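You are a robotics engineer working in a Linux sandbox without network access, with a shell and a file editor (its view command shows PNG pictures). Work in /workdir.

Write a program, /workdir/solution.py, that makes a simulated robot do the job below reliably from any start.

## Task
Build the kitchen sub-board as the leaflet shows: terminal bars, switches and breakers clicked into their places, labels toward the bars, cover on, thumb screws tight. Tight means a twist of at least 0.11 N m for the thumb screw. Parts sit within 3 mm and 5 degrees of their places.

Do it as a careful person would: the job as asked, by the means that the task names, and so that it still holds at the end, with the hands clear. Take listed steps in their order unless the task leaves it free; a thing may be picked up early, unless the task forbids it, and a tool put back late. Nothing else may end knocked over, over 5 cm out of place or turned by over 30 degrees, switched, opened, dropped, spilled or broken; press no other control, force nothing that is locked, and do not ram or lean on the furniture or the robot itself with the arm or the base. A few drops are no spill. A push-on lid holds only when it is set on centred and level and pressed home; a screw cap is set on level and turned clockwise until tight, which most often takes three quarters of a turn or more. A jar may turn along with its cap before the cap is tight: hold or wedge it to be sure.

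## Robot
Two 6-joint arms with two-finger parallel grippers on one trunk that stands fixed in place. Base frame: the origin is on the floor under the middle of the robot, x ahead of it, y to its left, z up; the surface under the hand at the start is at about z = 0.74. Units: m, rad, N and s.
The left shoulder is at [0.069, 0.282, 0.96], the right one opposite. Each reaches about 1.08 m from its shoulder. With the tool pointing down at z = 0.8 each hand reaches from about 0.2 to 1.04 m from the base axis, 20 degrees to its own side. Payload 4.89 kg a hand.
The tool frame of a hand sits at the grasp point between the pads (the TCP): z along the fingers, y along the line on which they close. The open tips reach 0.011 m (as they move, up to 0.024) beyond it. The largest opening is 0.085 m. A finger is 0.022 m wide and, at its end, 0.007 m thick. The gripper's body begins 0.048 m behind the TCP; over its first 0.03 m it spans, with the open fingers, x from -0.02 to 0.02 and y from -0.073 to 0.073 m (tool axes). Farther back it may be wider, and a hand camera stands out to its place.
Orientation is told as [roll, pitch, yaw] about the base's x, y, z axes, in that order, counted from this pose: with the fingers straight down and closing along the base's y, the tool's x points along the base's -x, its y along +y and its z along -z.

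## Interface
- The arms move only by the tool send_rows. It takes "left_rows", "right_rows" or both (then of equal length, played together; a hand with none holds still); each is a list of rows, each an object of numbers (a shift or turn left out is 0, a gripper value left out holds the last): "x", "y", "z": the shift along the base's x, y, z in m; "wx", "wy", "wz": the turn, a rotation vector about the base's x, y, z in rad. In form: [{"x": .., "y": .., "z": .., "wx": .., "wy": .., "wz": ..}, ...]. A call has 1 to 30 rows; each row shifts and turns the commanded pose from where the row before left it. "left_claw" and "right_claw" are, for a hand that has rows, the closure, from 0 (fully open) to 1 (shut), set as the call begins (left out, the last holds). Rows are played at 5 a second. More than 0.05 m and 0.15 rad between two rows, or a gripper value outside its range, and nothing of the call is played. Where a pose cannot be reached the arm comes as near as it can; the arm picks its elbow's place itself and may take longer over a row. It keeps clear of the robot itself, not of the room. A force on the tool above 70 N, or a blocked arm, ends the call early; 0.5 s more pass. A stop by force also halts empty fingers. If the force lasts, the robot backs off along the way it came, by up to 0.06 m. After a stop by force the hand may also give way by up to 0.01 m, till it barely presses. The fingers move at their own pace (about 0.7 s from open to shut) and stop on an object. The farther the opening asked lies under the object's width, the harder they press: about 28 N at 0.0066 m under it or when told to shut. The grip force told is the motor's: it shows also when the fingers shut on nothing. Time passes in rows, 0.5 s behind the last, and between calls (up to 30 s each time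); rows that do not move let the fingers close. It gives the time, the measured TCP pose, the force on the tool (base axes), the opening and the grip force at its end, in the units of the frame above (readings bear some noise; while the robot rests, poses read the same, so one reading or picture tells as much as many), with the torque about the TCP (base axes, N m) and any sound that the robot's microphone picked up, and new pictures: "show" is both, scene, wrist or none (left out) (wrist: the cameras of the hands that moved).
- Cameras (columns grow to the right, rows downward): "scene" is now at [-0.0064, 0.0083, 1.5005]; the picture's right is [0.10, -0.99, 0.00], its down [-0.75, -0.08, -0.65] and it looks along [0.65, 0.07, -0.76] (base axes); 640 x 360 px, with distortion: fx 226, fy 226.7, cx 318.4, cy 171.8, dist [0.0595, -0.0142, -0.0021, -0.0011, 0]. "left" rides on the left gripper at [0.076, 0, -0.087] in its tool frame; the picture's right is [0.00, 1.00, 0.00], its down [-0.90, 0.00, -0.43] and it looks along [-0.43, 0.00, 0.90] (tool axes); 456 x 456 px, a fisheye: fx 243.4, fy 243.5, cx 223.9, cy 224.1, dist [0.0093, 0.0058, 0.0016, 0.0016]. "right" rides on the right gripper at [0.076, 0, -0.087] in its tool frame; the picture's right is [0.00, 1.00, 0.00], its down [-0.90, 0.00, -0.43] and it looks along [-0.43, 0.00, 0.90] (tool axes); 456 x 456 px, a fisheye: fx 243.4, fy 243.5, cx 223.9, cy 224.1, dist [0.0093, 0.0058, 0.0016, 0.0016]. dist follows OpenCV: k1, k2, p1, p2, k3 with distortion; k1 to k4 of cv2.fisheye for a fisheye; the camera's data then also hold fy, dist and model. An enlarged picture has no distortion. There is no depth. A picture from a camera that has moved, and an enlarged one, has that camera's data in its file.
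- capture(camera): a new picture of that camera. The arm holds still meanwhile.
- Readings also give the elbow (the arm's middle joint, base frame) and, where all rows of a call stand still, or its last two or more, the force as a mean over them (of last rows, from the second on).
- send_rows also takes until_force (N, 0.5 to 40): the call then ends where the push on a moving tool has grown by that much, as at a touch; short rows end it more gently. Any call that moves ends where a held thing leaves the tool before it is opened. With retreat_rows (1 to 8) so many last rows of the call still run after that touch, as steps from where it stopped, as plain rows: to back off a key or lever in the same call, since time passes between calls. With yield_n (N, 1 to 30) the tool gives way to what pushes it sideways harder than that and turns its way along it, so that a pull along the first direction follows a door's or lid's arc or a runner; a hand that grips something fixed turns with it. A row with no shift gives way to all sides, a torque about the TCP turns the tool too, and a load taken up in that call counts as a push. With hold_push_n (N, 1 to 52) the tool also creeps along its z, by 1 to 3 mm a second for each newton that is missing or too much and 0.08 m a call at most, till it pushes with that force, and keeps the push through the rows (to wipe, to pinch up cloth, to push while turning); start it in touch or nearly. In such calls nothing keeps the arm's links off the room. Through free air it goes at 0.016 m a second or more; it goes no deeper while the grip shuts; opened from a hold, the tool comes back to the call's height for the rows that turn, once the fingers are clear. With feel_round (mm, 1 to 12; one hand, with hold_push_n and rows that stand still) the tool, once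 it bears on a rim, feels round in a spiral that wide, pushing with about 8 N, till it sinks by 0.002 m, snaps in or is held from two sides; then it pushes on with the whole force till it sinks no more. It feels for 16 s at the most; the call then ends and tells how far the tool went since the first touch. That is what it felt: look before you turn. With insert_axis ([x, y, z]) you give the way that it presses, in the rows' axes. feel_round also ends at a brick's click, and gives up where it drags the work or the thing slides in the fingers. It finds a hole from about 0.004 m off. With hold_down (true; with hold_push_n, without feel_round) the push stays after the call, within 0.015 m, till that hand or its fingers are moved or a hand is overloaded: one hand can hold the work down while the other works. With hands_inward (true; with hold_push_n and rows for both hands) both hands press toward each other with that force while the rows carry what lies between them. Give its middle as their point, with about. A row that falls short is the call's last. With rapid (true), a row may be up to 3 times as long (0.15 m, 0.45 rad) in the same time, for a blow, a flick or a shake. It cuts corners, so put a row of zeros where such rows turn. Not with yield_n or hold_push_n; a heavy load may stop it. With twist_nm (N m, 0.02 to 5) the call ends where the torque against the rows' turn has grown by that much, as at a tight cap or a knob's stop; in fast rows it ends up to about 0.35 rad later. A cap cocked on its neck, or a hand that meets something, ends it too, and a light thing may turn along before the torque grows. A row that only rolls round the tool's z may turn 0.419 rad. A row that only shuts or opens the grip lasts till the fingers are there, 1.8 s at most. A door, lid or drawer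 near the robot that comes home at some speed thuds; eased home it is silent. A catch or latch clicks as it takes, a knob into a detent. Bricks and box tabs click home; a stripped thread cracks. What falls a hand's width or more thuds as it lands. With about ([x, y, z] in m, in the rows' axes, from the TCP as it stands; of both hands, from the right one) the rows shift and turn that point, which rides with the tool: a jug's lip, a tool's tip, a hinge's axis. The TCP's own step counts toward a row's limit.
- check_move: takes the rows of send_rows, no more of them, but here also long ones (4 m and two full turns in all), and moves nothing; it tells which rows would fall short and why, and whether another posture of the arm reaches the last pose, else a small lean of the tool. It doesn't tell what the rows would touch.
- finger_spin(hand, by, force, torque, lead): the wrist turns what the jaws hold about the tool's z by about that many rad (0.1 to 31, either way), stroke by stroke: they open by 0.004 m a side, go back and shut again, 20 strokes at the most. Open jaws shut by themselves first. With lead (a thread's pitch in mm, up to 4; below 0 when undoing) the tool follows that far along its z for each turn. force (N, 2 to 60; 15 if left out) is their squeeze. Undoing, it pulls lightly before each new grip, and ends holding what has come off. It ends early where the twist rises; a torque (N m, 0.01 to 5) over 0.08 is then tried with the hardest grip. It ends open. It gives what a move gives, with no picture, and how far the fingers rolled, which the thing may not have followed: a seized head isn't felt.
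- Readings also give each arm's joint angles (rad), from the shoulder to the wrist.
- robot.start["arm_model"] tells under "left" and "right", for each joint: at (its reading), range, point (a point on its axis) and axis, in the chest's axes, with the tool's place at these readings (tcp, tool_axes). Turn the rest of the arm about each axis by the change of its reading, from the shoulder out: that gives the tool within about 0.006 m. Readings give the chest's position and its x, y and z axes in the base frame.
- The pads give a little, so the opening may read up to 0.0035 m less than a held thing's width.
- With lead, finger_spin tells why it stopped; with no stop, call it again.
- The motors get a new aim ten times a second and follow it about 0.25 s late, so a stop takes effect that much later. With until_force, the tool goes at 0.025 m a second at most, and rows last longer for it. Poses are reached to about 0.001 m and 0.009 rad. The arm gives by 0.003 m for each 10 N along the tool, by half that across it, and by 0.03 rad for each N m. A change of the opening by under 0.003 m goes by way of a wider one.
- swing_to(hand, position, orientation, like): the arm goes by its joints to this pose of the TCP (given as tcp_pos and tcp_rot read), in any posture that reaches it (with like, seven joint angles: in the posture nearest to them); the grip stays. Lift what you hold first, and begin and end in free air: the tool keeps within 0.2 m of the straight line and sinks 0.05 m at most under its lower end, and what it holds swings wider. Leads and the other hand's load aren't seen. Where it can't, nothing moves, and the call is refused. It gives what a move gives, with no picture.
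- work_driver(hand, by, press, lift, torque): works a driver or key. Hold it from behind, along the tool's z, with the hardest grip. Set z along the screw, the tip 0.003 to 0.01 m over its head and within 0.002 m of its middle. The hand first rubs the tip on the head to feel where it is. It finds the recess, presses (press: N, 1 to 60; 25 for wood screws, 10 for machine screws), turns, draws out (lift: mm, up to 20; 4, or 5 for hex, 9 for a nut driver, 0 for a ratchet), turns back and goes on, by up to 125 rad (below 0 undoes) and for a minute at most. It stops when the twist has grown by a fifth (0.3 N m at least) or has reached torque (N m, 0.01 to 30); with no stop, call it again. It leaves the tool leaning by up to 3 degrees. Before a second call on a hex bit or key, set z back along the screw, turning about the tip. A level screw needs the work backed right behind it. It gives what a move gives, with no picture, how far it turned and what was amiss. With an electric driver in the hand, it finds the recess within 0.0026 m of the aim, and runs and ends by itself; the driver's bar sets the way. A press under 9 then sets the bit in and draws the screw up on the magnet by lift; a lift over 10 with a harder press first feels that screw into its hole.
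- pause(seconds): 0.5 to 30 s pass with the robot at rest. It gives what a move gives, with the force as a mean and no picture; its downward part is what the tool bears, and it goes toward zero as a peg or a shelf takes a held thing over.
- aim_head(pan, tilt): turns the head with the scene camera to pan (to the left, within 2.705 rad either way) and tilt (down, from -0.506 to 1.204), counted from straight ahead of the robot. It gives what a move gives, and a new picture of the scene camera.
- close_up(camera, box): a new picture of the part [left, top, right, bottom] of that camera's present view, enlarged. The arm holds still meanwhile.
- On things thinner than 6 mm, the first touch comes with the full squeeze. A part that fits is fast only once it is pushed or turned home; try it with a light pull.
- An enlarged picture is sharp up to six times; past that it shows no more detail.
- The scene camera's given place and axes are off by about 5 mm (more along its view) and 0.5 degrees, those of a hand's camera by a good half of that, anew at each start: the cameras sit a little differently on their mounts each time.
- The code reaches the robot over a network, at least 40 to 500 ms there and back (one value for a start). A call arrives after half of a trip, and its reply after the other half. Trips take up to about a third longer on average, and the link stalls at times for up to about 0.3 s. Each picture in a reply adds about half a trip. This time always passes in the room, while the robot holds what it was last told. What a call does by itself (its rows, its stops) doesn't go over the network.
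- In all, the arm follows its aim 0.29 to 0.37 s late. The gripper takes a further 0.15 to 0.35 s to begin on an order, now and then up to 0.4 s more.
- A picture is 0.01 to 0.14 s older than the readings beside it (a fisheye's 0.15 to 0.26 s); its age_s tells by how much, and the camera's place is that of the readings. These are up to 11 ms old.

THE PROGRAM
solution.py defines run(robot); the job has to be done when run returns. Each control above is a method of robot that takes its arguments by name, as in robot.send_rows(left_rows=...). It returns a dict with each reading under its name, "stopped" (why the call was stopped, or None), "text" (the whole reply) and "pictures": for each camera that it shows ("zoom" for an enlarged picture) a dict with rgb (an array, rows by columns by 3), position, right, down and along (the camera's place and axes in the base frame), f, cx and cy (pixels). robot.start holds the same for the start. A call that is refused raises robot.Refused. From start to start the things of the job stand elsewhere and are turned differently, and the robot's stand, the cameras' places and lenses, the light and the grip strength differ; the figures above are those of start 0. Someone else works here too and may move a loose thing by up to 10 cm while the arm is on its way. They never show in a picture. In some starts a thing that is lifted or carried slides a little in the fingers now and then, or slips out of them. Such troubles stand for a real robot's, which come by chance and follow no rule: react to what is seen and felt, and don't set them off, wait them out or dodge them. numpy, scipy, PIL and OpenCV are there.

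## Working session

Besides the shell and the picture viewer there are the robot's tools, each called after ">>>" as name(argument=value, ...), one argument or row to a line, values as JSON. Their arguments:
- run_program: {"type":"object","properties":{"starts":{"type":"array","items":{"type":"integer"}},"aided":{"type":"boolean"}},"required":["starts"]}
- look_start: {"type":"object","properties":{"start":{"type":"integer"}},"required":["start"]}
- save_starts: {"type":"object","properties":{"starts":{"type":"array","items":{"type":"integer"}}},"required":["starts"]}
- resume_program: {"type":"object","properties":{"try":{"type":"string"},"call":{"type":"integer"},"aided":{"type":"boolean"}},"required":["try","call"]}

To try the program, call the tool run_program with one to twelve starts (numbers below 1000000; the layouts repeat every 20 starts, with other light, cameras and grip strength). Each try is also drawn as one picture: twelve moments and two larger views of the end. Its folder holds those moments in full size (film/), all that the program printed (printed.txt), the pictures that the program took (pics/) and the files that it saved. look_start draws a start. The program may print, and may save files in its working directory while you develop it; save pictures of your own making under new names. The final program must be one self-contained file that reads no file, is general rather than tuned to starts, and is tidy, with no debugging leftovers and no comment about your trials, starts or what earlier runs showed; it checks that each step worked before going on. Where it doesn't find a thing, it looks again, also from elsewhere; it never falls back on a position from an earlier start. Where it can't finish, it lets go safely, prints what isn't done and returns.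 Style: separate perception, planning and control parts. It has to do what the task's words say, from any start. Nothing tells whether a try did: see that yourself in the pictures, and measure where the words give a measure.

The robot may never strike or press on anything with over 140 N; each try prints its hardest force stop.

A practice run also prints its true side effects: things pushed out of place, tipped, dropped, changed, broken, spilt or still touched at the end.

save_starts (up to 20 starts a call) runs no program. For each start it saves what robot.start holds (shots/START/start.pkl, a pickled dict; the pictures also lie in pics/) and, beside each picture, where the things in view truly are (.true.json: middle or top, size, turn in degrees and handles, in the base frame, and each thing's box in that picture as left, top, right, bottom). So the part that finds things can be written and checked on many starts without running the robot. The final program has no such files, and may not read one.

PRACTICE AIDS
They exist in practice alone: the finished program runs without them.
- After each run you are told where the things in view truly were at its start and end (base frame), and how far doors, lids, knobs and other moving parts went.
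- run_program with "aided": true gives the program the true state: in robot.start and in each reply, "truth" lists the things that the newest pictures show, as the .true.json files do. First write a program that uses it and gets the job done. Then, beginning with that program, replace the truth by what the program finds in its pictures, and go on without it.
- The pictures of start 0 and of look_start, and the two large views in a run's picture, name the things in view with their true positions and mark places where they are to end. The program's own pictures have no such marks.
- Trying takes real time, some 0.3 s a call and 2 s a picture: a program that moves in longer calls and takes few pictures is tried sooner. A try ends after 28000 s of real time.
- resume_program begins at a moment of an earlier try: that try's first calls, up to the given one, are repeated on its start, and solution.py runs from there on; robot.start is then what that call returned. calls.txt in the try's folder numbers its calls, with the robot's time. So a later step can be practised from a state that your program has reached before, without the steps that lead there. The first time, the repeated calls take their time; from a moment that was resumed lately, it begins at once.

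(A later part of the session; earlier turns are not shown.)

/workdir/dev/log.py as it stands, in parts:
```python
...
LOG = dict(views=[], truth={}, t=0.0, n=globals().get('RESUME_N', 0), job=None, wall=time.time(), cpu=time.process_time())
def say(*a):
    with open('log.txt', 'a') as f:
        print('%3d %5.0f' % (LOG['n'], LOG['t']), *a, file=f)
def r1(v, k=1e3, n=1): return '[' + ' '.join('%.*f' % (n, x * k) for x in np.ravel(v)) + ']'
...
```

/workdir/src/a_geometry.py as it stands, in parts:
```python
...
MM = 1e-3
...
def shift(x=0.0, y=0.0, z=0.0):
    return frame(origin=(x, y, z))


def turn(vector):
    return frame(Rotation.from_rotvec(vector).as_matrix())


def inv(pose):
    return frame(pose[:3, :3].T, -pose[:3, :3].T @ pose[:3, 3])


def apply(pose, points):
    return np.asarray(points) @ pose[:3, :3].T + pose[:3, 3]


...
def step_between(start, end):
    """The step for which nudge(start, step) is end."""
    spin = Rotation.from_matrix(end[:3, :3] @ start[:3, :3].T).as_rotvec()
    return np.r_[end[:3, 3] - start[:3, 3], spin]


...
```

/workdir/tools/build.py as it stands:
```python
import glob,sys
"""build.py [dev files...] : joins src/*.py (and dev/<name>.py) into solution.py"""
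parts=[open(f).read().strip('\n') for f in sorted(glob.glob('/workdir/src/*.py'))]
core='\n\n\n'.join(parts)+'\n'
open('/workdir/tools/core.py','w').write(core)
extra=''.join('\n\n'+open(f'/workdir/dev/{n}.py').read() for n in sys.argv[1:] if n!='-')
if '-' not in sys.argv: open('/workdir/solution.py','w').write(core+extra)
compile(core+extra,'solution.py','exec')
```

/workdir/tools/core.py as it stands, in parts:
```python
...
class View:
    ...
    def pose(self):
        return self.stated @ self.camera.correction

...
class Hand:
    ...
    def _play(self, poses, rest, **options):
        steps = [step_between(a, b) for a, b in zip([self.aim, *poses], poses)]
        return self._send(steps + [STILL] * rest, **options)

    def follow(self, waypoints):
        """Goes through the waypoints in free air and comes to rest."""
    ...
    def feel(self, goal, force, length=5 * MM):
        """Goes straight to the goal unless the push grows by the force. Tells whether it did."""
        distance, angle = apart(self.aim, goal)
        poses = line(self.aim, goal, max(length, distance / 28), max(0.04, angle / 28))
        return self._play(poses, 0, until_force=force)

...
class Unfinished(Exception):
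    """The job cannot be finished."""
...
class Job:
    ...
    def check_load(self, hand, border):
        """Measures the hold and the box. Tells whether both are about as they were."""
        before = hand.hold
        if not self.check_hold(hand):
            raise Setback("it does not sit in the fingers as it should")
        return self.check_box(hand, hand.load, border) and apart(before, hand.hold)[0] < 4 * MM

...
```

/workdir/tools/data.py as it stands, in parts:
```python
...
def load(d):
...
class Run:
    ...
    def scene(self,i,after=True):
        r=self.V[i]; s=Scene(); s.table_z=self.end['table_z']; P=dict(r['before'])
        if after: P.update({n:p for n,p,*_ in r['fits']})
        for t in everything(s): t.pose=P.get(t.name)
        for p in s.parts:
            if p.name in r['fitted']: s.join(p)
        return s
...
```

```bash
cd /workdir && for s in 216 309; do awk '/== fitting the first thumb/{f=1} /== tightening/{f=0} f' runs/017_start$s/log.txt | grep -v "see back\|claw" | cut -c1-150 | head -70; echo; done
```

```text
381   841 == fitting the first thumb screw
381   841   plan left seat w18/32 tcp [0 0 39] z [0.00 0.00 -1.00] lean 0.08/0.00 roll 0.1/-0.8 4s
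384   853   see first thu v117 e0.56 c0.85 s1.0 [704.5 155.6 752.2] y24.5 t4.3 | true d[-0.5 -0.4 -1.8] y-24 t0
386   855   see first thu v118 e0.83 c0.81 s1.0 [704.5 155.3 752.3] y24.5 t4.4 | true d[-0.5 -0.7 -1.7] y-24 t0
387   857     l 2 {'until_force': 4} [707.4 153.0 795.1] F [-1 -0 -0] Tz -0.02 w32.1 g0  
388   858     l 4 {'until_force': 4} [705.7 154.7 777.1] F [-0 -0 0] Tz -0.02 w32.1 g0  
390   862     l 6 {'until_force': 8} [705.7 154.3 802.3] F [-0 -1 0] Tz -0.01 w18.5 g30  
392   867   see first thu v119 e0.85 c0.71 s1.0 [558.5 154.6 878.8] y-28.1 t0.0 | true d[0.5 -0.4 -2.2] y-76 t4
392   867   held True [-0.2 -0.2 0.1] [-1 4 -0]
395   874     l 10 {'until_force': 4} [560.7 155.9 855.4] F [-0 -1 -1] Tz -0.04 w18.5 g30  
396   874   see first thu v121 e0.87 c0.72 s1.0 [561.6 154.9 830.2] y-28.1 t0.0 | true d[0.6 -0.1 -1.8] y-76 t5
396   874   held True [-0.1 -0.0 0.2] [-1 0 -0]
398   877     l 1 {'until_force': 4} [559.4 155.1 855.5] F [0 -0 0] Tz 0.03 w18.5 g30  
399   880     l 29 {'until_force': 3.0} [559.9 155.2 851.1] F [0 1 1] Tz -0.02 w18.5 g30 13: F changed by as much as was asked; t 
399   880   pressed 7.9 [1.1 0.4 7.9]
401   886     l 29 {'until_force': 4} [558.1 154.4 849.9] F [1 4 0] Tz 0.00 w18.5 g30 24: F changed by as much as was asked; t 
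402   887     l 29 {'until_force': 3.0} [557.9 154.1 850.2] F [1 3 0] Tz 0.01 w18.5 g30 3: F changed by as much as was asked; th 
402   887   pressed 7.0 [1.8 -1.8 7.0]
404   890     l 29 {'until_force': 4} [558.0 154.3 850.0] F [0 1 2] Tz 0.01 w18.5 g30 4: F changed by as much as was asked; th 
405   892     l 29 {'until_force': 3.0} [558.4 155.1 848.1] F [1 0 1] Tz -0.01 w18.5 g30 6: F changed by as much as was asked; th 
405   892   pressed 4.9 [1.1 -1.4 4.9]
406   893     l 5 {'until_force': 7} [558.1 154.9 855.6] F [-0 1 -1] Tz -0.01 w18.5 g30  
406   893   push False [-1.5 -1.5 12.4 2.2 2.7 -1.9]
407   894     l 1 {'until_force': 4} [559.3 155.5 855.8] F [1 0 -1] Tz 0.04 w18.5 g30  
408   894   see first thu v123 e0.88 c0.72 s1.0 [560.1 154.0 830.7] y-26.9 t0.0 | true d[0.1 -1.0 -2.3] y-75 t5
408   894   held True [-0.1 -0.0 0.2] [-0 0 -0]
410   897     l 1 {'until_force': 4} [559.3 156.3 855.7] F [0 1 -0] Tz -0.01 w18.5 g30  
411   902     l 29 {'until_force': 3.21} [559.0 156.5 843.5] F [0 1 -0] Tz 0.01 w18.5 g30 21: F changed by as much as was asked; t 
411   902   pressed 0.1 [-0.0 -0.2 0.2]
411   902   push True [-0.4 0.0 0.1 -1.0 -5.0 4.1]
415   907   see first thu v125 e0.66 c0.80 s1.0 [559.4 155.2 818.1] y-26.9 t0.0 | true d[0.4 -0.8 -0.9] y-73 t0
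415   907   JOIN first thumb screw [-1.1 -0.5 0.4 4.4 -0.2 13.1]
415   907 == fitting the second thumb screw
415   907   plan left seat w18/32 tcp [0 0 39] z [0.00 0.00 -1.00] lean 0.07/0.00 roll 0.3/-0.5 2s
418   918   see second th v126 e0.64 c0.77 s1.0 [521.2 248.7 760.2] y11.6 t4.1 | true d[-1.8 -2.3 6.2] y-160 t0
420   920   see second th v127 e0.73 c0.78 s1.0 [520.8 249.5 754.5] y10.6 t8.3 | true d[-2.2 -1.5 0.5] y-160 t0
420   920   plan left seat w18/32 tcp [0 0 39] z [0.00 0.00 -1.00] lean 0.15/0.00 roll 1.3/-0.5 2s
422   927   see second th v128 e0.65 c0.76 s1.0 [520.6 249.5 754.5] y10.6 t8.3 | true d[-2.4 -1.5 0.5] y-160 t0
424   929   see second th v129 e0.79 c0.72 s1.0 [520.4 249.5 754.5] y10.6 t8.2 | true d[-2.6 -1.5 0.5] y-160 t0
425   930     l 2 {'until_force': 4} [525.2 254.0 797.0] F [1 0 0] Tz 0.01 w32.6 g0  
426   932     l 4 {'until_force': 4} [523.2 252.0 779.9] F [-0 1 0] Tz 0.02 w32.6 g0  
428   936     l 6 {'until_force': 8} [523.1 251.9 804.0] F [0 -0 -0] Tz 0.01 w18.4 g30  
431   945   see second th v130 e0.66 c0.71 s1.0 [569.2 -38.7 878.4] y-117.5 t0.0 | true d[-0.8 1.3 -0.6] y74 t8
431   945   held True [-0.3 -0.2 0.1] [-0 1 0]
434   954     l 10 {'until_force': 4} [566.6 -36.6 856.2] F [-1 -0 0] Tz -0.01 w18.4 g30  
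435   954   see second th v132 e0.73 c0.65 s1.0 [566.9 -37.0 830.3] y-118.5 t0.0 | true d[-0.1 1.0 -0.7] y73 t7
435   954   held True [0.0 -0.1 0.2] [-0 4 0]
437   956     l 1 {'until_force': 4} [566.6 -36.7 856.3] F [-0 -0 0] Tz 0.01 w18.4 g30  
438   959     l 29 {'until_force': 3.0} [565.9 -36.0 850.5] F [-0 0 -0] Tz 0.01 w18.4 g30 13: F changed by as much as was asked; t 
438   959   pressed 6.5 [0.1 -0.6 6.5]
440   962     l 29 {'until_force': 4} [566.4 -36.1 850.4] F [0 1 3] Tz 0.00 w18.3 g30 6: F changed by as much as was asked; th 
441   963     l 28 {'until_force': 3.0} [566.1 -35.7 850.5] F [0 1 0] Tz -0.01 w18.3 g30 2: F changed by as much as was asked; th 
441   963   pressed 6.5 [-0.1 -0.4 6.5]
443   965     l 29 {'until_force': 4} [565.4 -35.5 850.3] F [-0 0 4] Tz 0.00 w18.3 g30 3: F changed by as much as was asked; th 
444   966     l 28 {'until_force': 3.0} [565.5 -35.5 850.4] F [1 1 1] Tz 0.01 w18.3 g30 2: F changed by as much as was asked; th 
444   966   pressed 6.4 [-0.3 -1.0 6.4]
445   968     l 4 {'until_force': 7} [566.3 -35.9 856.4] F [1 0 1] Tz 0.00 w18.3 g29  
445   968   push False [-0.1 -0.1 12.4 1.2 4.7 -3.4]
446   969     l 1 {'until_force': 4} [566.0 -36.0 856.5] F [0 -0 -0] Tz 0.00 w18.3 g29  
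447   969   see second th v134 e0.74 c0.66 s1.0 [566.6 -36.8 830.4] y-117.9 t0.0 | true d[-0.4 0.2 -0.6] y74 t6
447   969   held True [0.0 -0.0 0.1] [-0 9 0]
449   971     l 1 {'until_force': 4} [566.2 -35.8 856.4] F [1 -0 -1] Tz 0.02 w18.3 g29  
450   974     l 29 {'until_force': 3.21} [566.3 -35.9 850.3] F [-0 -0 -0] Tz 0.02 w18.3 g30 15: F changed by as much as was asked; t 
450   974   pressed 6.1 [0.4 -0.1 6.1]
452   978     l 29 {'until_force': 4} [566.2 -36.1 850.2] F [0 3 2] Tz 0.04 w18.3 g30 10: F changed by as much as was asked; t 
453   980     l 26 {'until_force': 3.21} [566.2 -36.1 850.3] F [-0 3 1] Tz 0.01 w18.3 g30 3: F changed by as much as was asked; th 
453   980   pressed 6.1 [0.5 0.0 6.1]
455   983     l 29 {'until_force': 4} [566.0 -36.6 850.3] F [0 0 1] Tz 0.01 w18.3 g30 10: F changed by as much as was asked; t 
456   985     l 26 {'until_force': 3.21} [565.8 -36.5 850.2] F [1 -1 1] Tz -0.01 w18.3 g30 5: F changed by as much as was asked; th 
456   985   pressed 6.0 [0.7 -0.2 6.0]

450   992 == fitting the first thumb screw
450   992   plan left seat w18/32 tcp [0 0 39] z [0.00 0.00 -1.00] lean 0.08/0.00 roll -1.1/-0.1 3s
453  1004   see first thu v136 e0.53 c0.83 s1.0 [778.4 324.2 761.9] y0.2 t4.7 | true d[0.4 0.2 -1.1] y-177 t0
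455  1006   see first thu v137 e0.74 c0.82 s1.0 [778.7 324.5 761.7] y0.2 t4.7 | true d[0.7 0.5 -1.3] y-177 t0
456  1008     l 2 {'until_force': 4} [775.5 323.4 803.8] F [0 1 0] Tz 0.01 w32.0 g0  
457  1010     l 4 {'until_force': 4} [776.3 324.3 785.9] F [1 0 0] Tz 0.01 w32.0 g0  
459  1014     l 6 {'until_force': 8} [776.5 323.6 811.4] F [-1 -0 1] Tz 0.01 w19.2 g41  
461  1018   see first thu v138 e0.73 c0.77 s1.0 [688.4 33.6 876.9] y31.6 t0.6 | true d[0.4 0.6 -1.1] y-145 t2
461  1018   held True [-0.4 0.4 0.1] [1 5 -0]
464  1027     l 10 {'until_force': 4} [686.9 33.6 855.9] F [0 0 0] Tz 0.00 w19.2 g41  
465  1027   see first thu v140 e0.85 c0.73 s1.0 [687.9 34.2 831.4] y31.6 t0.9 | true d[0.9 1.2 -1.6] y-145 t2
465  1027   held True [-0.1 0.1 0.2] [1 2 -0]
467  1030     l 1 {'until_force': 4} [686.9 33.6 855.9] F [-0 -0 0] Tz -0.02 w19.2 g41  
468  1035     l 29 {'until_force': 3.0} [686.9 33.6 841.8] F [-2 -0 0] Tz -0.03 w18.7 g41 21: F changed by as much as was asked; t 
468  1035   pressed -0.2 [0.8 0.0 -0.3]
468  1035   push True [-0.6 -0.1 -0.2 0.8 4.8 -0.7]
472  1040   see first thu v142 e0.72 c0.84 s1.0 [688.0 34.0 817.2] y32.1 t1.0 | true d[1.0 1.0 -1.8] y-145 t0
472  1040   JOIN first thumb screw [0.5 0.2 -0.3 0.5 -7.8 -2.3]
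472  1040 == fitting the second thumb screw
472  1040   plan left seat w18/32 tcp [0 0 39] z [0.00 0.00 -1.00] lean 0.09/0.00 roll -0.2/0.0 2s
475  1049   see second th v143 e0.75 c0.83 s1.0 [846.0 343.6 751.0] y25.6 t4.4 | true d[1.0 1.6 -3.0] y3 t0
477  1052   see second th v144 e0.86 c0.80 s1.0 [846.3 343.6 751.2] y25.6 t4.4 | true d[1.3 1.6 -2.8] y3 t0
478  1053     l 2 {'until_force': 4} [844.7 341.8 793.2] F [1 0 -0] Tz 0.01 w32.4 g0  
479  1055     l 4 {'until_force': 4} [844.9 341.9 776.4] F [-1 -1 -1] Tz 0.01 w32.4 g0  
481  1059     l 6 {'until_force': 8} [844.8 341.8 801.1] F [0 0 -0] Tz 0.00 w18.7 g40  
483  1064   see second th v145 e0.89 c0.75 s1.0 [496.5 27.9 879.2] y2.3 t0.4 | true d[1.5 -0.1 -2.8] y-20 t3
483  1064   held True [-0.4 0.5 -0.4] [1 -4 0]
486  1072     l 10 {'until_force': 4} [495.2 26.3 855.5] F [-0 -1 -0] Tz 0.00 w18.7 g40  
487  1072   see second th v147 e0.92 c0.79 s1.0 [495.4 27.0 830.4] y1.8 t0.0 | true d[1.4 0.0 -2.6] y-21 t3
487  1072   held True [-0.0 0.1 -0.1] [-0 -3 -0]
489  1075     l 1 {'until_force': 4} [495.4 27.4 855.4] F [0 -0 0] Tz 0.00 w18.7 g40  
490  1079     l 29 {'until_force': 3.0} [495.3 27.8 847.1] F [-1 -0 1] Tz 0.02 w18.7 g41 17: F changed by as much as was asked; t 
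490  1079   pressed 3.3 [0.2 -0.2 3.4]
492  1082     l 29 {'until_force': 4} [495.6 27.8 847.0] F [-2 -3 4] Tz 0.03 w18.7 g41 5: F changed by as much as was asked; th 
493  1083     l 21 {'until_force': 3.0} [495.7 27.7 847.0] F [0 -0 0] Tz 0.01 w18.7 g41 4: F changed by as much as was asked; th 
493  1083   pressed 3.2 [-0.2 -0.1 3.3]
495  1086     l 29 {'until_force': 4} [496.0 27.7 846.8] F [-1 -3 3] Tz 0.02 w18.7 g41 5: F changed by as much as was asked; th 
496  1088     l 21 {'until_force': 3.0} [496.2 27.8 846.8] F [-1 -4 1] Tz -0.01 w18.7 g41 4: F changed by as much as was asked; th 
496  1088   pressed 3.0 [-0.6 -0.1 3.1]
497  1089     l 5 {'until_force': 7} [497.7 28.8 856.6] F [0 0 0] Tz 0.00 w18.7 g40  
497  1089   push False [2.3 1.2 12.8 0.9 3.1 2.5]
498  1090     l 1 {'until_force': 4} [496.6 29.2 856.7] F [-0 -1 0] Tz 0.04 w18.7 g40  
499  1090   see second th v149 e0.92 c0.73 s1.0 [496.8 29.9 831.8] y1.8 t0.0 | true d[1.8 -0.1 -2.2] y-20 t4
499  1090   held True [0.0 0.0 -0.1] [-0 -1 -0]
501  1094     l 1 {'until_force': 4} [496.4 28.2 855.8] F [-0 -0 -0] Tz 0.01 w18.7 g41  
502  1097     l 29 {'until_force': 3.21} [495.4 28.4 850.4] F [-0 -0 1] Tz 0.01 w18.7 g40 11: F changed by as much as was asked; t 
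502  1097   pressed 7.9 [-0.2 -1.3 7.9]
504  1100     l 29 {'until_force': 4} [494.9 28.9 850.0] F [0 -0 3] Tz 0.00 w18.7 g41 8: F changed by as much as was asked; th 
505  1102     l 29 {'until_force': 3.21} [494.5 28.4 850.4] F [2 0 2] Tz 0.05 w18.7 g41 4: F changed by as much as was asked; th 
505  1102   pressed 7.9 [0.7 -1.3 7.9]
507  1105     l 29 {'until_force': 4} [493.5 29.0 850.2] F [0 -1 4] Tz 0.00 w18.7 g41 8: F changed by as much as was asked; th 
508  1106     l 29 {'until_force': 3.21} [493.0 29.0 850.5] F [-1 -0 2] Tz 0.02 w18.7 g40 4: F changed by as much as was asked; th 
508  1106   pressed 8.0 [2.3 -2.0 8.0]
509  1108     l 3 {'until_force': 7} [492.9 28.8 855.3] F [0 0 -0] Tz 0.02 w18.7 g41  
509  1108   push False [-2.6 1.8 12.8 -2.8 -5.0 0.2]
510  1109     l 1 {'until_force': 4} [495.5 27.0 855.0] F [0 -1 0] Tz -0.01 w18.7 g40  
511  1109   see second th v151 e0.92 c0.77 s1.0 [495.7 27.8 830.4] y1.8 t0.0 | true d[1.7 -0.2 -2.6] y-20 t4
511  1109   held True [0.0 0.0 -0.1] [0 -1 -0]
513  1112     l 2 {'until_force': 4} [493.2 26.6 854.8] F [-1 0 -0] Tz -0.04 w18.7 g41  
514  1115     l 29 {'until_force': 3.42} [493.3 26.5 850.4] F [-0 0 1] Tz 0.00 w18.7 g41 13: F changed by as much as was asked; t 
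514  1115   pressed 5.8 [-0.0 1.2 5.8]
516  1120     l 29 {'until_force': 4} [493.2 26.0 850.1] F [0 -0 3] Tz 0.01 w18.7 g40 11: F changed by as much as was asked; t 
517  1121     l 24 {'until_force': 3.42} [493.3 25.8 850.4] F [-0 -0 2] Tz 0.02 w18.7 g41 3: F changed by as much as was asked; th 
517  1121   pressed 5.8 [0.1 2.2 5.8]
519  1124     l 29 {'until_force': 4} [493.3 25.8 850.2] F [2 -1 2] Tz -0.01 w18.7 g41 8: F changed by as much as was asked; th 
520  1126     l 24 {'until_force': 3.42} [492.4 25.9 850.5] F [1 -0 1] Tz 0.05 w18.7 g40 3: F changed by as much as was asked; th 
520  1126   pressed 5.9 [0.8 2.0 5.9]
521  1127     l 4 {'until_force': 7} [492.1 25.9 857.3] F [0 -0 0] Tz 0.01 w18.7 g40  
521  1127   push False [-1.2 -2.1 12.7 0.3 -4.1 -2.2]
522  1128     l 1 {'until_force': 4} [492.9 27.8 857.3] F [0 -0 -0] Tz 0.01 w18.7 g41  
```

```bash
cd /workdir/tools && cat data.py show.py && python - <<'E'
import pickle
L=pickle.load(open('../runs/017_start216/log.pkl','rb'))
print(L['views'][118]['truth']['thumb screw'])
print(L['views'][118]['truth']['sub-board cover'])
for i in range(116,127): v=L['views'][i]; print(i,v['hand'],v['f'],v['load'],[(f[0],round(f[2],2)) for f in v['fits']])
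E
```

```text
import sys,glob,pickle,time
sys.path.insert(0,'/workdir/tools')
import core
from core import *
np.set_printoptions(precision=2,suppress=True,linewidth=170)
NAMES={'sub-board back box':'back box','sub-board cover':'cover','red main switch':'main switch','grey trip switch':'trip switch','purple hob breaker':'hob breaker','orange oven breaker':'oven breaker','teal socket breaker':'socket breaker','yellow light breaker':'light breaker','sub-board leaflet':'leaflet stand'}
def load(d):
    log,truth,start=pickle.load(open(d+'/log.pkl','rb'))
    cams={k:Camera() for k in('left','right','scene')}; views=[]
    for l in log:
        h=l['hand']; parts=[]
        if h!='scene':
            r=l['read']; parts=[(hand_shape(0.085),frame(Rotation.from_euler('xyz',r[h+'_tcp_rot']).as_matrix(),r[h+'_tcp_pos'])@DOWN)]
        views.append(View(l['pic'],cams[h],parts))
    for c in cams.values(): c.balance([v for v in views if v.camera is c],0.74)
    import os
    if os.path.exists(d+'/cal.pkl'):
        for h,c in pickle.load(open(d+'/cal.pkl','rb')).items(): cams[h].correction=c
    T={}
    for t in truth:
        n=NAMES.get(t['name'],t['name'])
        if n=='thumb screw':
            n='first thumb screw' if 'first thumb screw' not in T or np.linalg.norm(np.subtract(T['first thumb screw']['centre'],t['centre']))<0.015 else 'second thumb screw'
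        if n=='sub-board parts board': n='first board' if t['size'][2]>0.02 else 'second board'; t=dict(t,centre=[*t['centre'][:2],0.7445])
        T[n]=t
    if 'first board' in T:
        t=T['first board']; T['block']=dict(t,centre=apply(shift(*t['centre'][:2],0.74)@turn(Z*np.radians(t['yaw'])),screw_block().shape.middle))
    return views,cams,T
def everything(s): return [s.box,*s.stands,*s.boards,s.block,*s.parts]
def true_pose(th,t):
    R=turn(Z*np.radians(t['yaw']))
    return shift(*(np.array(t['centre'])-apply(R,th.shape.middle)))@R
def draw(view,things,img=None,col=(0,255,0),k=2):
    if img is None: img=cv2.resize(np.clip(view.rgb,0,255).astype(np.uint8),None,fx=k,fy=k,interpolation=cv2.INTER_CUBIC)
    for th in things:
        if th.pose is None: continue
        o=Outline(Sight(view,[t for t in things if t is not th and t.pose is not None and 'board' not in t.name]),th.shape,th.pose)
        for p,pl in zip(view.project(apply(th.pose,o.points)),o.plain):
            x,y=np.round((p+0.5)*k-0.5).astype(int)
            if 0<=y<img.shape[0] and 0<=x<img.shape[1]: img[y,x]=col if pl else (255,0,255)
    return img
def labels(view,things,step=2):
    g=np.dstack(np.meshgrid(*(np.arange(0,n,step) for n in view.size))); D=np.full(g.shape[:2],np.inf); L=np.full(g.shape[:2],'table',object)
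    for shape,pose,ok in [(s,p,False) for s,p in view.robot_parts]+things:
        c=view.project(apply(pose,shape.corners)); m=((g>=c.min(0))&(g<=c.max(0))).all(2)
        if not m.any(): continue
        d,p=view.cast(shape,pose,g[m])[:2]; near=d<D[m]; idx=tuple(i[near] for i in np.nonzero(m))
        D[idx]=d[near]; L[idx]=shape.colours[p[near]] if ok else 'x'
    return L
class Run:
    def __init__(self,tag):
        self.d=tag if '/' in str(tag) else sorted(glob.glob('/workdir/runs/*_start%s'%tag))[-1]
        self.L=pickle.load(open(self.d+'/log.pkl','rb')); self.V=self.L['views']; self.end=self.L['states'][max(self.L['states'])][1]
        self.cams={h:Camera(*c) for h,c in self.end['cams'].items()}; self.cams['scene']=Camera(table=self.end['head'])
    def view(self,i):
        r=self.V[i]; S=r['stated']
        pic=dict(rgb=cv2.imdecode(r['png'],1),right=S[:3,0],down=S[:3,1],along=S[:3,2],position=S[:3,3],f=r['f'],cx=r['centre'][0]-PIXEL_OFFSET[0],cy=r['centre'][1]-PIXEL_OFFSET[1])
        return View(pic,self.cams[r['hand']],[] if r['tool'] is None else [(hand_shape(r['opening']),r['tool'])])
    def scene(self,i,after=True):
        r=self.V[i]; s=Scene(); s.table_z=self.end['table_z']; P=dict(r['before'])
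        if after: P.update({n:p for n,p,*_ in r['fits']})
        for t in everything(s): t.pose=P.get(t.name)
        for p in s.parts:
            if p.name in r['fitted']: s.join(p)
        return s
    def truth(self,i): return {NAMES.get(k,k):v for k,v in self.V[i]['truth'].items()}
    def show(self,idx,k=1,cols=4,overlay=True):
        ims=[]
        for i in idx:
            v=self.view(i); s=self.scene(i); im=draw(v,[t for t in s.known() if 'stand' not in t.name] if overlay else [],k=k); im=cv2.resize(im,(456*k,456*k)) if im.shape[:2]!=(456*k,456*k) else im
            cv2.putText(im,str(i),(4,16),0,0.5,(255,255,0),1); ims.append(im)
        cols=min(cols,len(ims)); ims+=[ims[0]*0]*(-len(ims)%cols)
        cv2.imwrite('/workdir/view/a.png',np.vstack([np.hstack(ims[j:j+cols]) for j in range(0,len(ims),cols)])[...,::-1])
from data import *
a=sys.argv[1:]; k=2 if 'big' in a else 1; ov='raw' not in a; a=[x for x in a if x not in('big','raw')]
Run(a[0]).show([int(x) for x in a[1:]],k,2 if k==2 else 4,ov)
[{'name': 'thumb screw', 'centre': [0.705, 0.156, 0.754], 'size': [0.019, 0.019, 0.028], 'yaw': -24.0, 'tilt': 0, 'foot_top_z': [0.74, 0.768]}, {'name': 'thumb screw', 'centre': [0.523, 0.251, 0.754], 'size': [0.019, 0.019, 0.028], 'yaw': -160.0, 'tilt': 0, 'foot_top_z': [0.74, 0.768]}]
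[{'name': 'sub-board cover', 'centre': [0.577, 0.061, 0.802], 'size': [0.232, 0.172, 0.055], 'yaw': -88.0, 'tilt': 3, 'foot_top_z': [0.77, 0.834]}]
116 left 207.7 None [('back box', np.float64(0.56)), ('cover', np.float64(0.84))]
117 left 956.5 None [('first thumb screw', np.float64(0.56))]
118 left 1163.0 None [('first thumb screw', np.float64(0.83))]
119 left 1037.7 first thumb screw [('first thumb screw', np.float64(0.85))]
120 left 310.8 first thumb screw [('back box', np.float64(0.65))]
121 left 1049.0 first thumb screw [('first thumb screw', np.float64(0.87))]
122 left 407.5 first thumb screw [('back box', np.float64(0.82))]
123 left 1049.0 first thumb screw [('first thumb screw', np.float64(0.88))]
124 left 407.5 first thumb screw [('back box', np.float64(0.69))]
125 left 446.9 None [('back box', np.float64(0.69)), ('first thumb screw', np.float64(0.66))]
126 left 865.8 None [('second thumb screw', np.float64(0.64))]
```

```bash
cd /workdir/tools && export OMP_NUM_THREADS=1 OPENBLAS_NUM_THREADS=1 && python show.py 216 big 118 121 129 122
```

```text
(no output)
```

View /workdir/view/a.png

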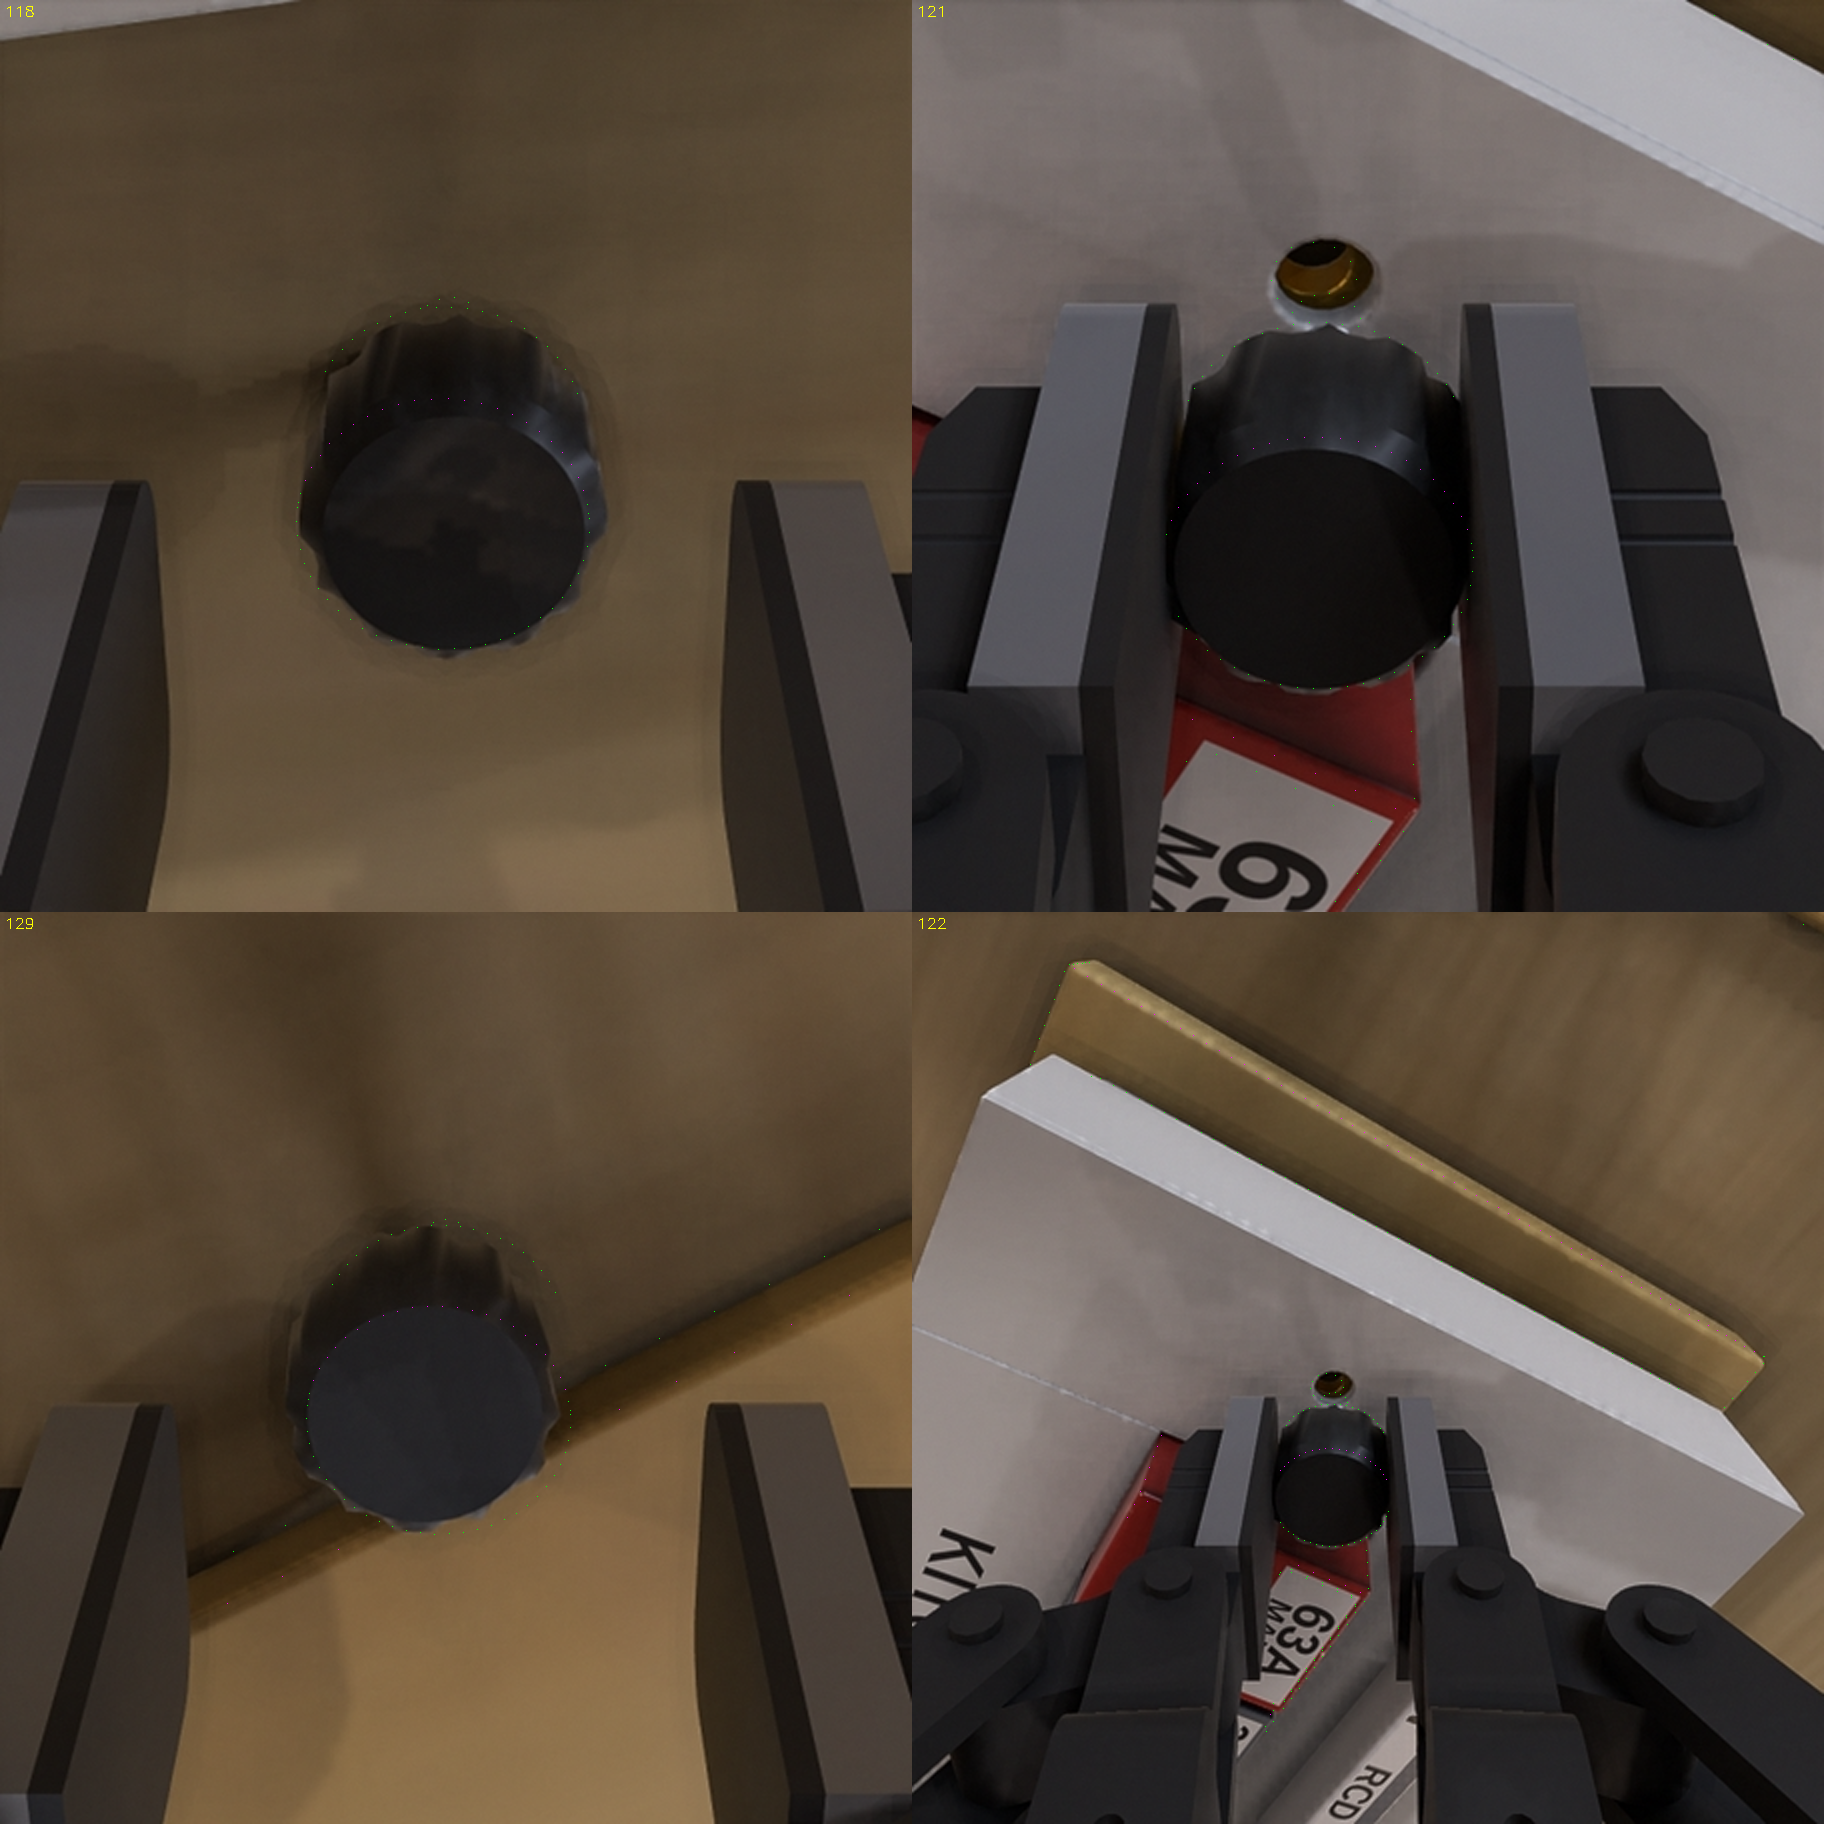

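```bash
cd /workdir && cat tools/resume.py tools/ed.py && grep -c '!!' runs/017_start*/log.txt; grep '!!' runs/017_start303/log.txt | head; cat > dev/cov2.py <<'E'
_push = Job.push_home
def _scan(self, hand, goal, attempt):
    if hand.load.name != 'cover' or LOG.get('scanned'): return _push(self, hand, goal, attempt)
    LOG['scanned'] = 1
    part = hand.load; box = self.scene.box
    def at(dx, dy, z, yaw=0): return box.pose @ shift(*np.array([dx, dy, z]) * MM) @ turn(Z * yaw * 1e-3) @ part.seat @ inv(hand.hold)
    def rel():
        s = step_between(part.seat, inv(box.pose) @ hand.pose @ hand.hold); c = apply(inv(box.pose) @ hand.pose @ hand.hold, (0, -0.014, 0.036)) - (0, -0.014, 0.071)
        return r1(c) + r1(s[3:], n=0)
    def reset(dx, dy, yaw):
        hand.feel(shift(z=(27 * MM + at(0, 0, 0)[2, 3] - hand.aim[2, 3])) @ hand.aim, 7, 2 * MM)
        self.check_load(hand, 0.04)
        hand.follow([at(dx, dy, 25, yaw)])
    def circle(radius, push, per, rows=30, **k):
        c = hand.aim
        poses = [shift(*apply(turn(Z * 2 * np.pi * (i + 1) / per), X * radius * MM * min(1, (i + 1) / 2))) @ c for i in range(rows - 1)] + [c]
        hand._play(poses, 0, hold_push_n=push, **k); hand.aim = hand.pose
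    for radius, push, per in VARIANTS:
        for dx, dy, yaw in BIASES:
            reset(dx, dy, yaw)
            out = []
            for k in range(2):
                circle(radius, push, per); out.append(rel())
                if hand.pose[2, 3] - at(0, 0, 0)[2, 3] < 2.5 * MM: break
            say('TRY', (radius, push, per), (dx, dy, yaw), *out)
    reset(0, 0, 0)
    raise Unfinished('experiment')
Job.push_home = _scan
Job.withdraw = lambda self: None
VARIANTS = ((1.2, 1.5, 6), (1.6, 3, 8))
BIASES = ((0, 0, 0), (1.2, 0, 0), (-1.2, 0, 0), (0, 1.2, 0), (0, -1.2, 0), (0, 0, 8), (0, 0, -8), (-1, 1, 5), (1, -1, -5))
E
python tools/resume.py 017_start303 'fitting the cover' cov2
```

```text
"""resume.py RUN what [dev...] : builds a solution that resumes a logged run at the step whose tag holds `what`"""
import sys,pickle,glob,subprocess,numpy as np
tag,what=sys.argv[1:3]
d=sorted(glob.glob('/workdir/runs/%s*'%tag))[-1]; L=pickle.load(open(d+'/log.pkl','rb'))
n,(t,st)=next((n,v) for n,v in L['states'].items() if what in v[0])
def plain(x):
    if isinstance(x,np.ndarray): return x.tolist()
    if isinstance(x,dict): return {k:plain(v) for k,v in x.items()}
    if isinstance(x,(list,tuple)): return [plain(v) for v in x]
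    return float(x) if isinstance(x,np.floating) else x
open('/workdir/dev/res.py','w').write('RESUME_N = %d\nRESUME = %r\n'%(n,pickle.dumps(plain(st)).hex()))
subprocess.run(['python','/workdir/tools/build.py','res','log',*sys.argv[3:]]); print(d,'call',n,t)
class F:
    def __init__(s,n):
        import glob
        s.p=glob.glob('/workdir/src/%s*.py'%n)[0] if len(n)==1 else n; s.s=open(s.p).read()
    def __enter__(s): return s
    def __call__(s,a,b):
        assert s.s.count(a)==1,(a,s.s.count(a)); s.s=s.s.replace(a,b)
    def between(s,a,b,new):
        assert s.s.count(a)==1,(a,s.s.count(a)); i=s.s.index(a); j=s.s.index(b,i+len(a)) if b else len(s.s); s.s=s.s[:i]+new+s.s[j:]
    def __exit__(s,t,*a):
        if t is None: open(s.p,'w').write(s.s)
runs/017_start216/log.txt:0
runs/017_start303/log.txt:4
runs/017_start309/log.txt:1
582  1362 !! insert it does not go into its seat
746  1704 !! insert it does not go into its seat
897  2015 !! insert it does not go into its seat
1024  2286 !! insert it does not go into its seat
/workdir/runs/017_start303 call 353 fitting the cover
```

>>> resume_program(
  try="017_start303",
  call=353,
  aided=true,
)

```text
start 303: the program ran to its end; ended at 1281 s after 130 calls; force stops 0; side effects: sb cover is still touched; picture: runs/018_start303/film.png
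truly, at the start (base frame, m): sub-board back box middle [0.627, -0.033, 0.775], turned -110.0 degrees; sub-board cover middle [0.592, 0.28, 0.776], turned 104.0 degrees; red main switch middle [0.721, -0.443, 0.787], turned 157.0 degrees; grey trip switch middle [0.533, -0.464, 0.787], turned 75.0 degrees; purple hob breaker middle [0.585, -0.36, 0.787], turned -85.0 degrees; orange oven breaker middle [0.719, -0.286, 0.787], turned -85.0 degrees; teal socket breaker middle [0.591, -0.422, 0.787], turned -85.0 degrees; yellow light breaker middle [0.725, -0.348, 0.787], turned -85.0 degrees; blue terminal bar middle [0.812, 0.206, 0.761], turned 3.0 degrees; green terminal bar middle [0.844, 0.281, 0.758], turned -136.0 degrees; thumb screw middle [0.753, 0.441, 0.754], turned -177.0 degrees; thumb screw middle [0.872, 0.207, 0.754], turned 101.0 degrees; sub-board parts board middle [0.655, -0.354, 0.744], turned -85.0 degrees; sub-board parts board middle [0.675, 0.275, 0.753], turned -90.0 degrees; brown spares box left lid wing middle [0.789, -0.709, 0.741], turned to 0.0 degrees (shut 90.0, open 0.0)
truly, at the end (base frame, m): sub-board back box middle [0.629, -0.031, 0.775], turned -111.0 degrees; sub-board cover middle [0.631, -0.029, 0.825], turned -112.0 degrees; red main switch middle [0.636, 0.025, 0.802], turned -111.0 degrees; grey trip switch middle [0.623, -0.009, 0.802], turned -111.0 degrees; purple hob breaker middle [0.613, -0.034, 0.804], turned -111.0 degrees; orange oven breaker middle [0.607, -0.051, 0.802], turned -112.0 degrees; teal socket breaker middle [0.6, -0.068, 0.802], turned -112.0 degrees; yellow light breaker middle [0.594, -0.084, 0.802], turned -111.0 degrees; blue terminal bar middle [0.696, -0.012, 0.777], turned -111.0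 degrees; thumb screw middle [0.753, 0.441, 0.754], turned -177.0 degrees; thumb screw middle [0.872, 0.207, 0.754], turned 101.0 degrees; sub-board leaflet middle [0.935, -0.079, 0.873], turned -92.0 degrees; sub-board parts board middle [0.655, -0.354, 0.744], turned -85.0 degrees; sub-board parts board middle [0.675, 0.275, 0.753], turned -90.0 degrees; blue hinge carton middle [0.58, -0.88, 0.749], turned 86.0 degrees
truly, parts that move: brown spares box left lid wing turns from 90 (shut) to 0 (open) degrees: 0 at the start, 0 to 0 on the way, 0 at the end; brown spares box tuck flap turns from 90 (shut) to 0 (open) degrees: -0 at the start, -0 to -0 on the way, -0 at the end; brown spares box lid turns from 90 (shut) to 0 (open) degrees: -0 at the start, -0 to -0 on the way, -0 at the end; brown spares box left back ear turns from 90 (shut) to 0 (open) degrees: 0 at the start, 0 to 0 on the way, 0 at the end
Given up: experiment
Not done: fitting the cover; fitting the first thumb screw; fitting the second thumb screw; tightening the first thumb screw; tightening the second thumb screw
```

```bash
cd /workdir && grep "TRY" runs/018_start303/log.txt | cut -c1-170; grep -A8 -m3 "TRY" runs/018_start303/log.txt | cut -c1-170 | head -30
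```

```text
379   930 TRY (1.2, 1.5, 6) (0, 0, 0) [-0.9 0.0 21.3][-0 -5 1] [-0.8 0.0 21.3][1 -5 1]
385   950 TRY (1.2, 1.5, 6) (1.2, 0, 0) [1.4 -0.7 15.1][1 4 -1] [2.3 -0.8 1.0][-6 4 -1]
391   972 TRY (1.2, 1.5, 6) (-1.2, 0, 0) [-1.0 -0.5 22.0][4 -2 -2] [-2.2 -1.0 22.3][4 2 -1]
397   993 TRY (1.2, 1.5, 6) (0, 1.2, 0) [0.6 1.0 12.0][-0 -3 -1] [0.6 1.0 1.7][-0 0 -1]
403  1015 TRY (1.2, 1.5, 6) (0, -1.2, 0) [0.9 -0.3 6.9][-2 2 2] [0.9 -0.5 1.2][-4 2 2]
409  1037 TRY (1.2, 1.5, 6) (0, 0, 8) [0.2 -0.1 8.5][-4 -1 7] [0.4 0.4 0.9][1 -3 4]
415  1059 TRY (1.2, 1.5, 6) (0, 0, -8) [-0.6 0.3 8.8][-2 -1 -5] [-0.7 0.1 -0.2][-4 3 -5]
421  1081 TRY (1.2, 1.5, 6) (-1, 1, 5) [-0.8 0.9 21.7][0 -2 -1] [-1.0 0.8 21.4][-2 -4 1]
427  1101 TRY (1.2, 1.5, 6) (1, -1, -5) [1.6 -1.2 5.4][-0 5 -1] [1.8 -0.9 -1.7][-2 5 -2]
433  1123 TRY (1.6, 3, 8) (0, 0, 0) [-0.6 0.4 19.1][-1 -5 -3] [-0.5 0.1 18.7][-1 -6 -3]
439  1144 TRY (1.6, 3, 8) (1.2, 0, 0) [1.7 0.1 20.6][-0 -3 -3] [1.7 0.3 20.3][-0 -3 -3]
445  1164 TRY (1.6, 3, 8) (-1.2, 0, 0) [-1.3 0.8 21.8][-1 4 3] [-1.7 0.8 21.3][-1 3 3]
451  1183 TRY (1.6, 3, 8) (0, 1.2, 0) [0.1 0.9 5.2][-2 -4 -3] [0.4 0.6 0.6][-2 8 -4]
457  1206 TRY (1.6, 3, 8) (0, -1.2, 0) [-0.5 -0.5 20.4][2 -10 1] [-0.4 -0.6 19.9][2 -13 1]
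462  1219 TRY (1.6, 3, 8) (0, 0, 8) [-0.8 0.4 2.0][-5 9 6]
468  1240 TRY (1.6, 3, 8) (0, 0, -8) [-0.4 -0.0 19.9][1 -12 -7] [-0.5 0.2 19.4][1 -12 -7]
474  1260 TRY (1.6, 3, 8) (-1, 1, 5) [-1.3 0.5 20.5][-4 4 5] [-1.5 0.7 19.7][-6 4 5]
479  1273 TRY (1.6, 3, 8) (1, -1, -5) [0.7 -0.4 1.9][1 4 -3]
379   930 TRY (1.2, 1.5, 6) (0, 0, 0) [-0.9 0.0 21.3][-0 -5 1] [-0.8 0.0 21.3][1 -5 1]
380   932     l 3 {'until_force': 7} [664.3 -42.5 867.0] F [0 -0 -1] Tz -0.03 w14.0 g22  
381   932   see cover v8 e0.79 c0.43 s0.8 [630.0 -27.4 828.4] y-111.0 t2.2 | true d[1.0 0.6 0.4] y-111 t1
381   932   held True [0.2 0.2 -0.1] [-3 3 -1]
382   932   see back box v9 e0.65 c0.68 s0.2 [629.0 -29.7 775.0] y-111.2 t0.0 | true d[-0.0 1.3 0.0] y-111 t0
384   944     l 30 {'hold_push_n': 1.5} [662.8 -46.4 855.8] F [1 -1 -2] Tz 0.01 w14.0 g23  
385   950     l 30 {'hold_push_n': 1.5} [662.6 -47.3 841.3] F [0 0 -0] Tz -0.05 w14.0 g23  
385   950 TRY (1.2, 1.5, 6) (1.2, 0, 0) [1.4 -0.7 15.1][1 4 -1] [2.3 -0.8 1.0][-6 4 -1]
386   954     l 14 {'until_force': 7} [661.9 -46.2 866.4] F [1 -0 -2] Tz 0.00 w14.0 g22  
387   954   see cover v10 e0.73 c0.42 s0.8 [627.5 -30.4 828.4] y-111.3 t2.5 | true d[0.5 0.6 0.4] y-111 t0
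387   954   held True [-0.3 0.1 -0.4] [7 -1 1]
388   954   see back box v11 e0.66 c0.64 s0.3 [628.5 -30.9 774.9] y-111.1 t0.0 | true d[-0.5 0.1 -0.1] y-111 t0
390   965     l 30 {'hold_push_n': 1.5} [663.8 -45.6 862.0] F [1 -1 -0] Tz 0.04 w14.0 g23  
391   972     l 30 {'hold_push_n': 1.5} [663.7 -44.4 862.3] F [1 -0 -2] Tz 0.00 w14.0 g22  
391   972 TRY (1.2, 1.5, 6) (-1.2, 0, 0) [-1.0 -0.5 22.0][4 -2 -2] [-2.2 -1.0 22.3][4 2 -1]
392   974     l 3 {'until_force': 7} [663.3 -45.4 866.6] F [-0 -0 -1] Tz 0.02 w14.0 g23  
393   974   see cover v12 e0.75 c0.42 s0.8 [628.6 -30.1 828.1] y-111.2 t2.7 | true d[0.6 -0.1 0.1] y-111 t0
393   974   held True [0.2 -0.0 0.2] [-5 -0 -1]
394   974   see back box v13 e0.67 c0.61 s0.3 [628.2 -31.5 774.9] y-111.2 t0.1 | true d[-0.8 -0.5 -0.1] y-111 t0
396   986     l 30 {'hold_push_n': 1.5} [664.3 -47.9 852.2] F [-1 2 -2] Tz -0.04 w14.0 g23  
397   993     l 30 {'hold_push_n': 1.5} [664.2 -48.0 841.9] F [0 1 -2] Tz -0.02 w14.0 g22  
397   993 TRY (1.2, 1.5, 6) (0, 1.2, 0) [0.6 1.0 12.0][-0 -3 -1] [0.6 1.0 1.7][-0 0 -1]
398   996     l 13 {'until_force': 7} [664.0 -48.6 865.2] F [1 1 -2] Tz -0.02 w14.0 g23  
```

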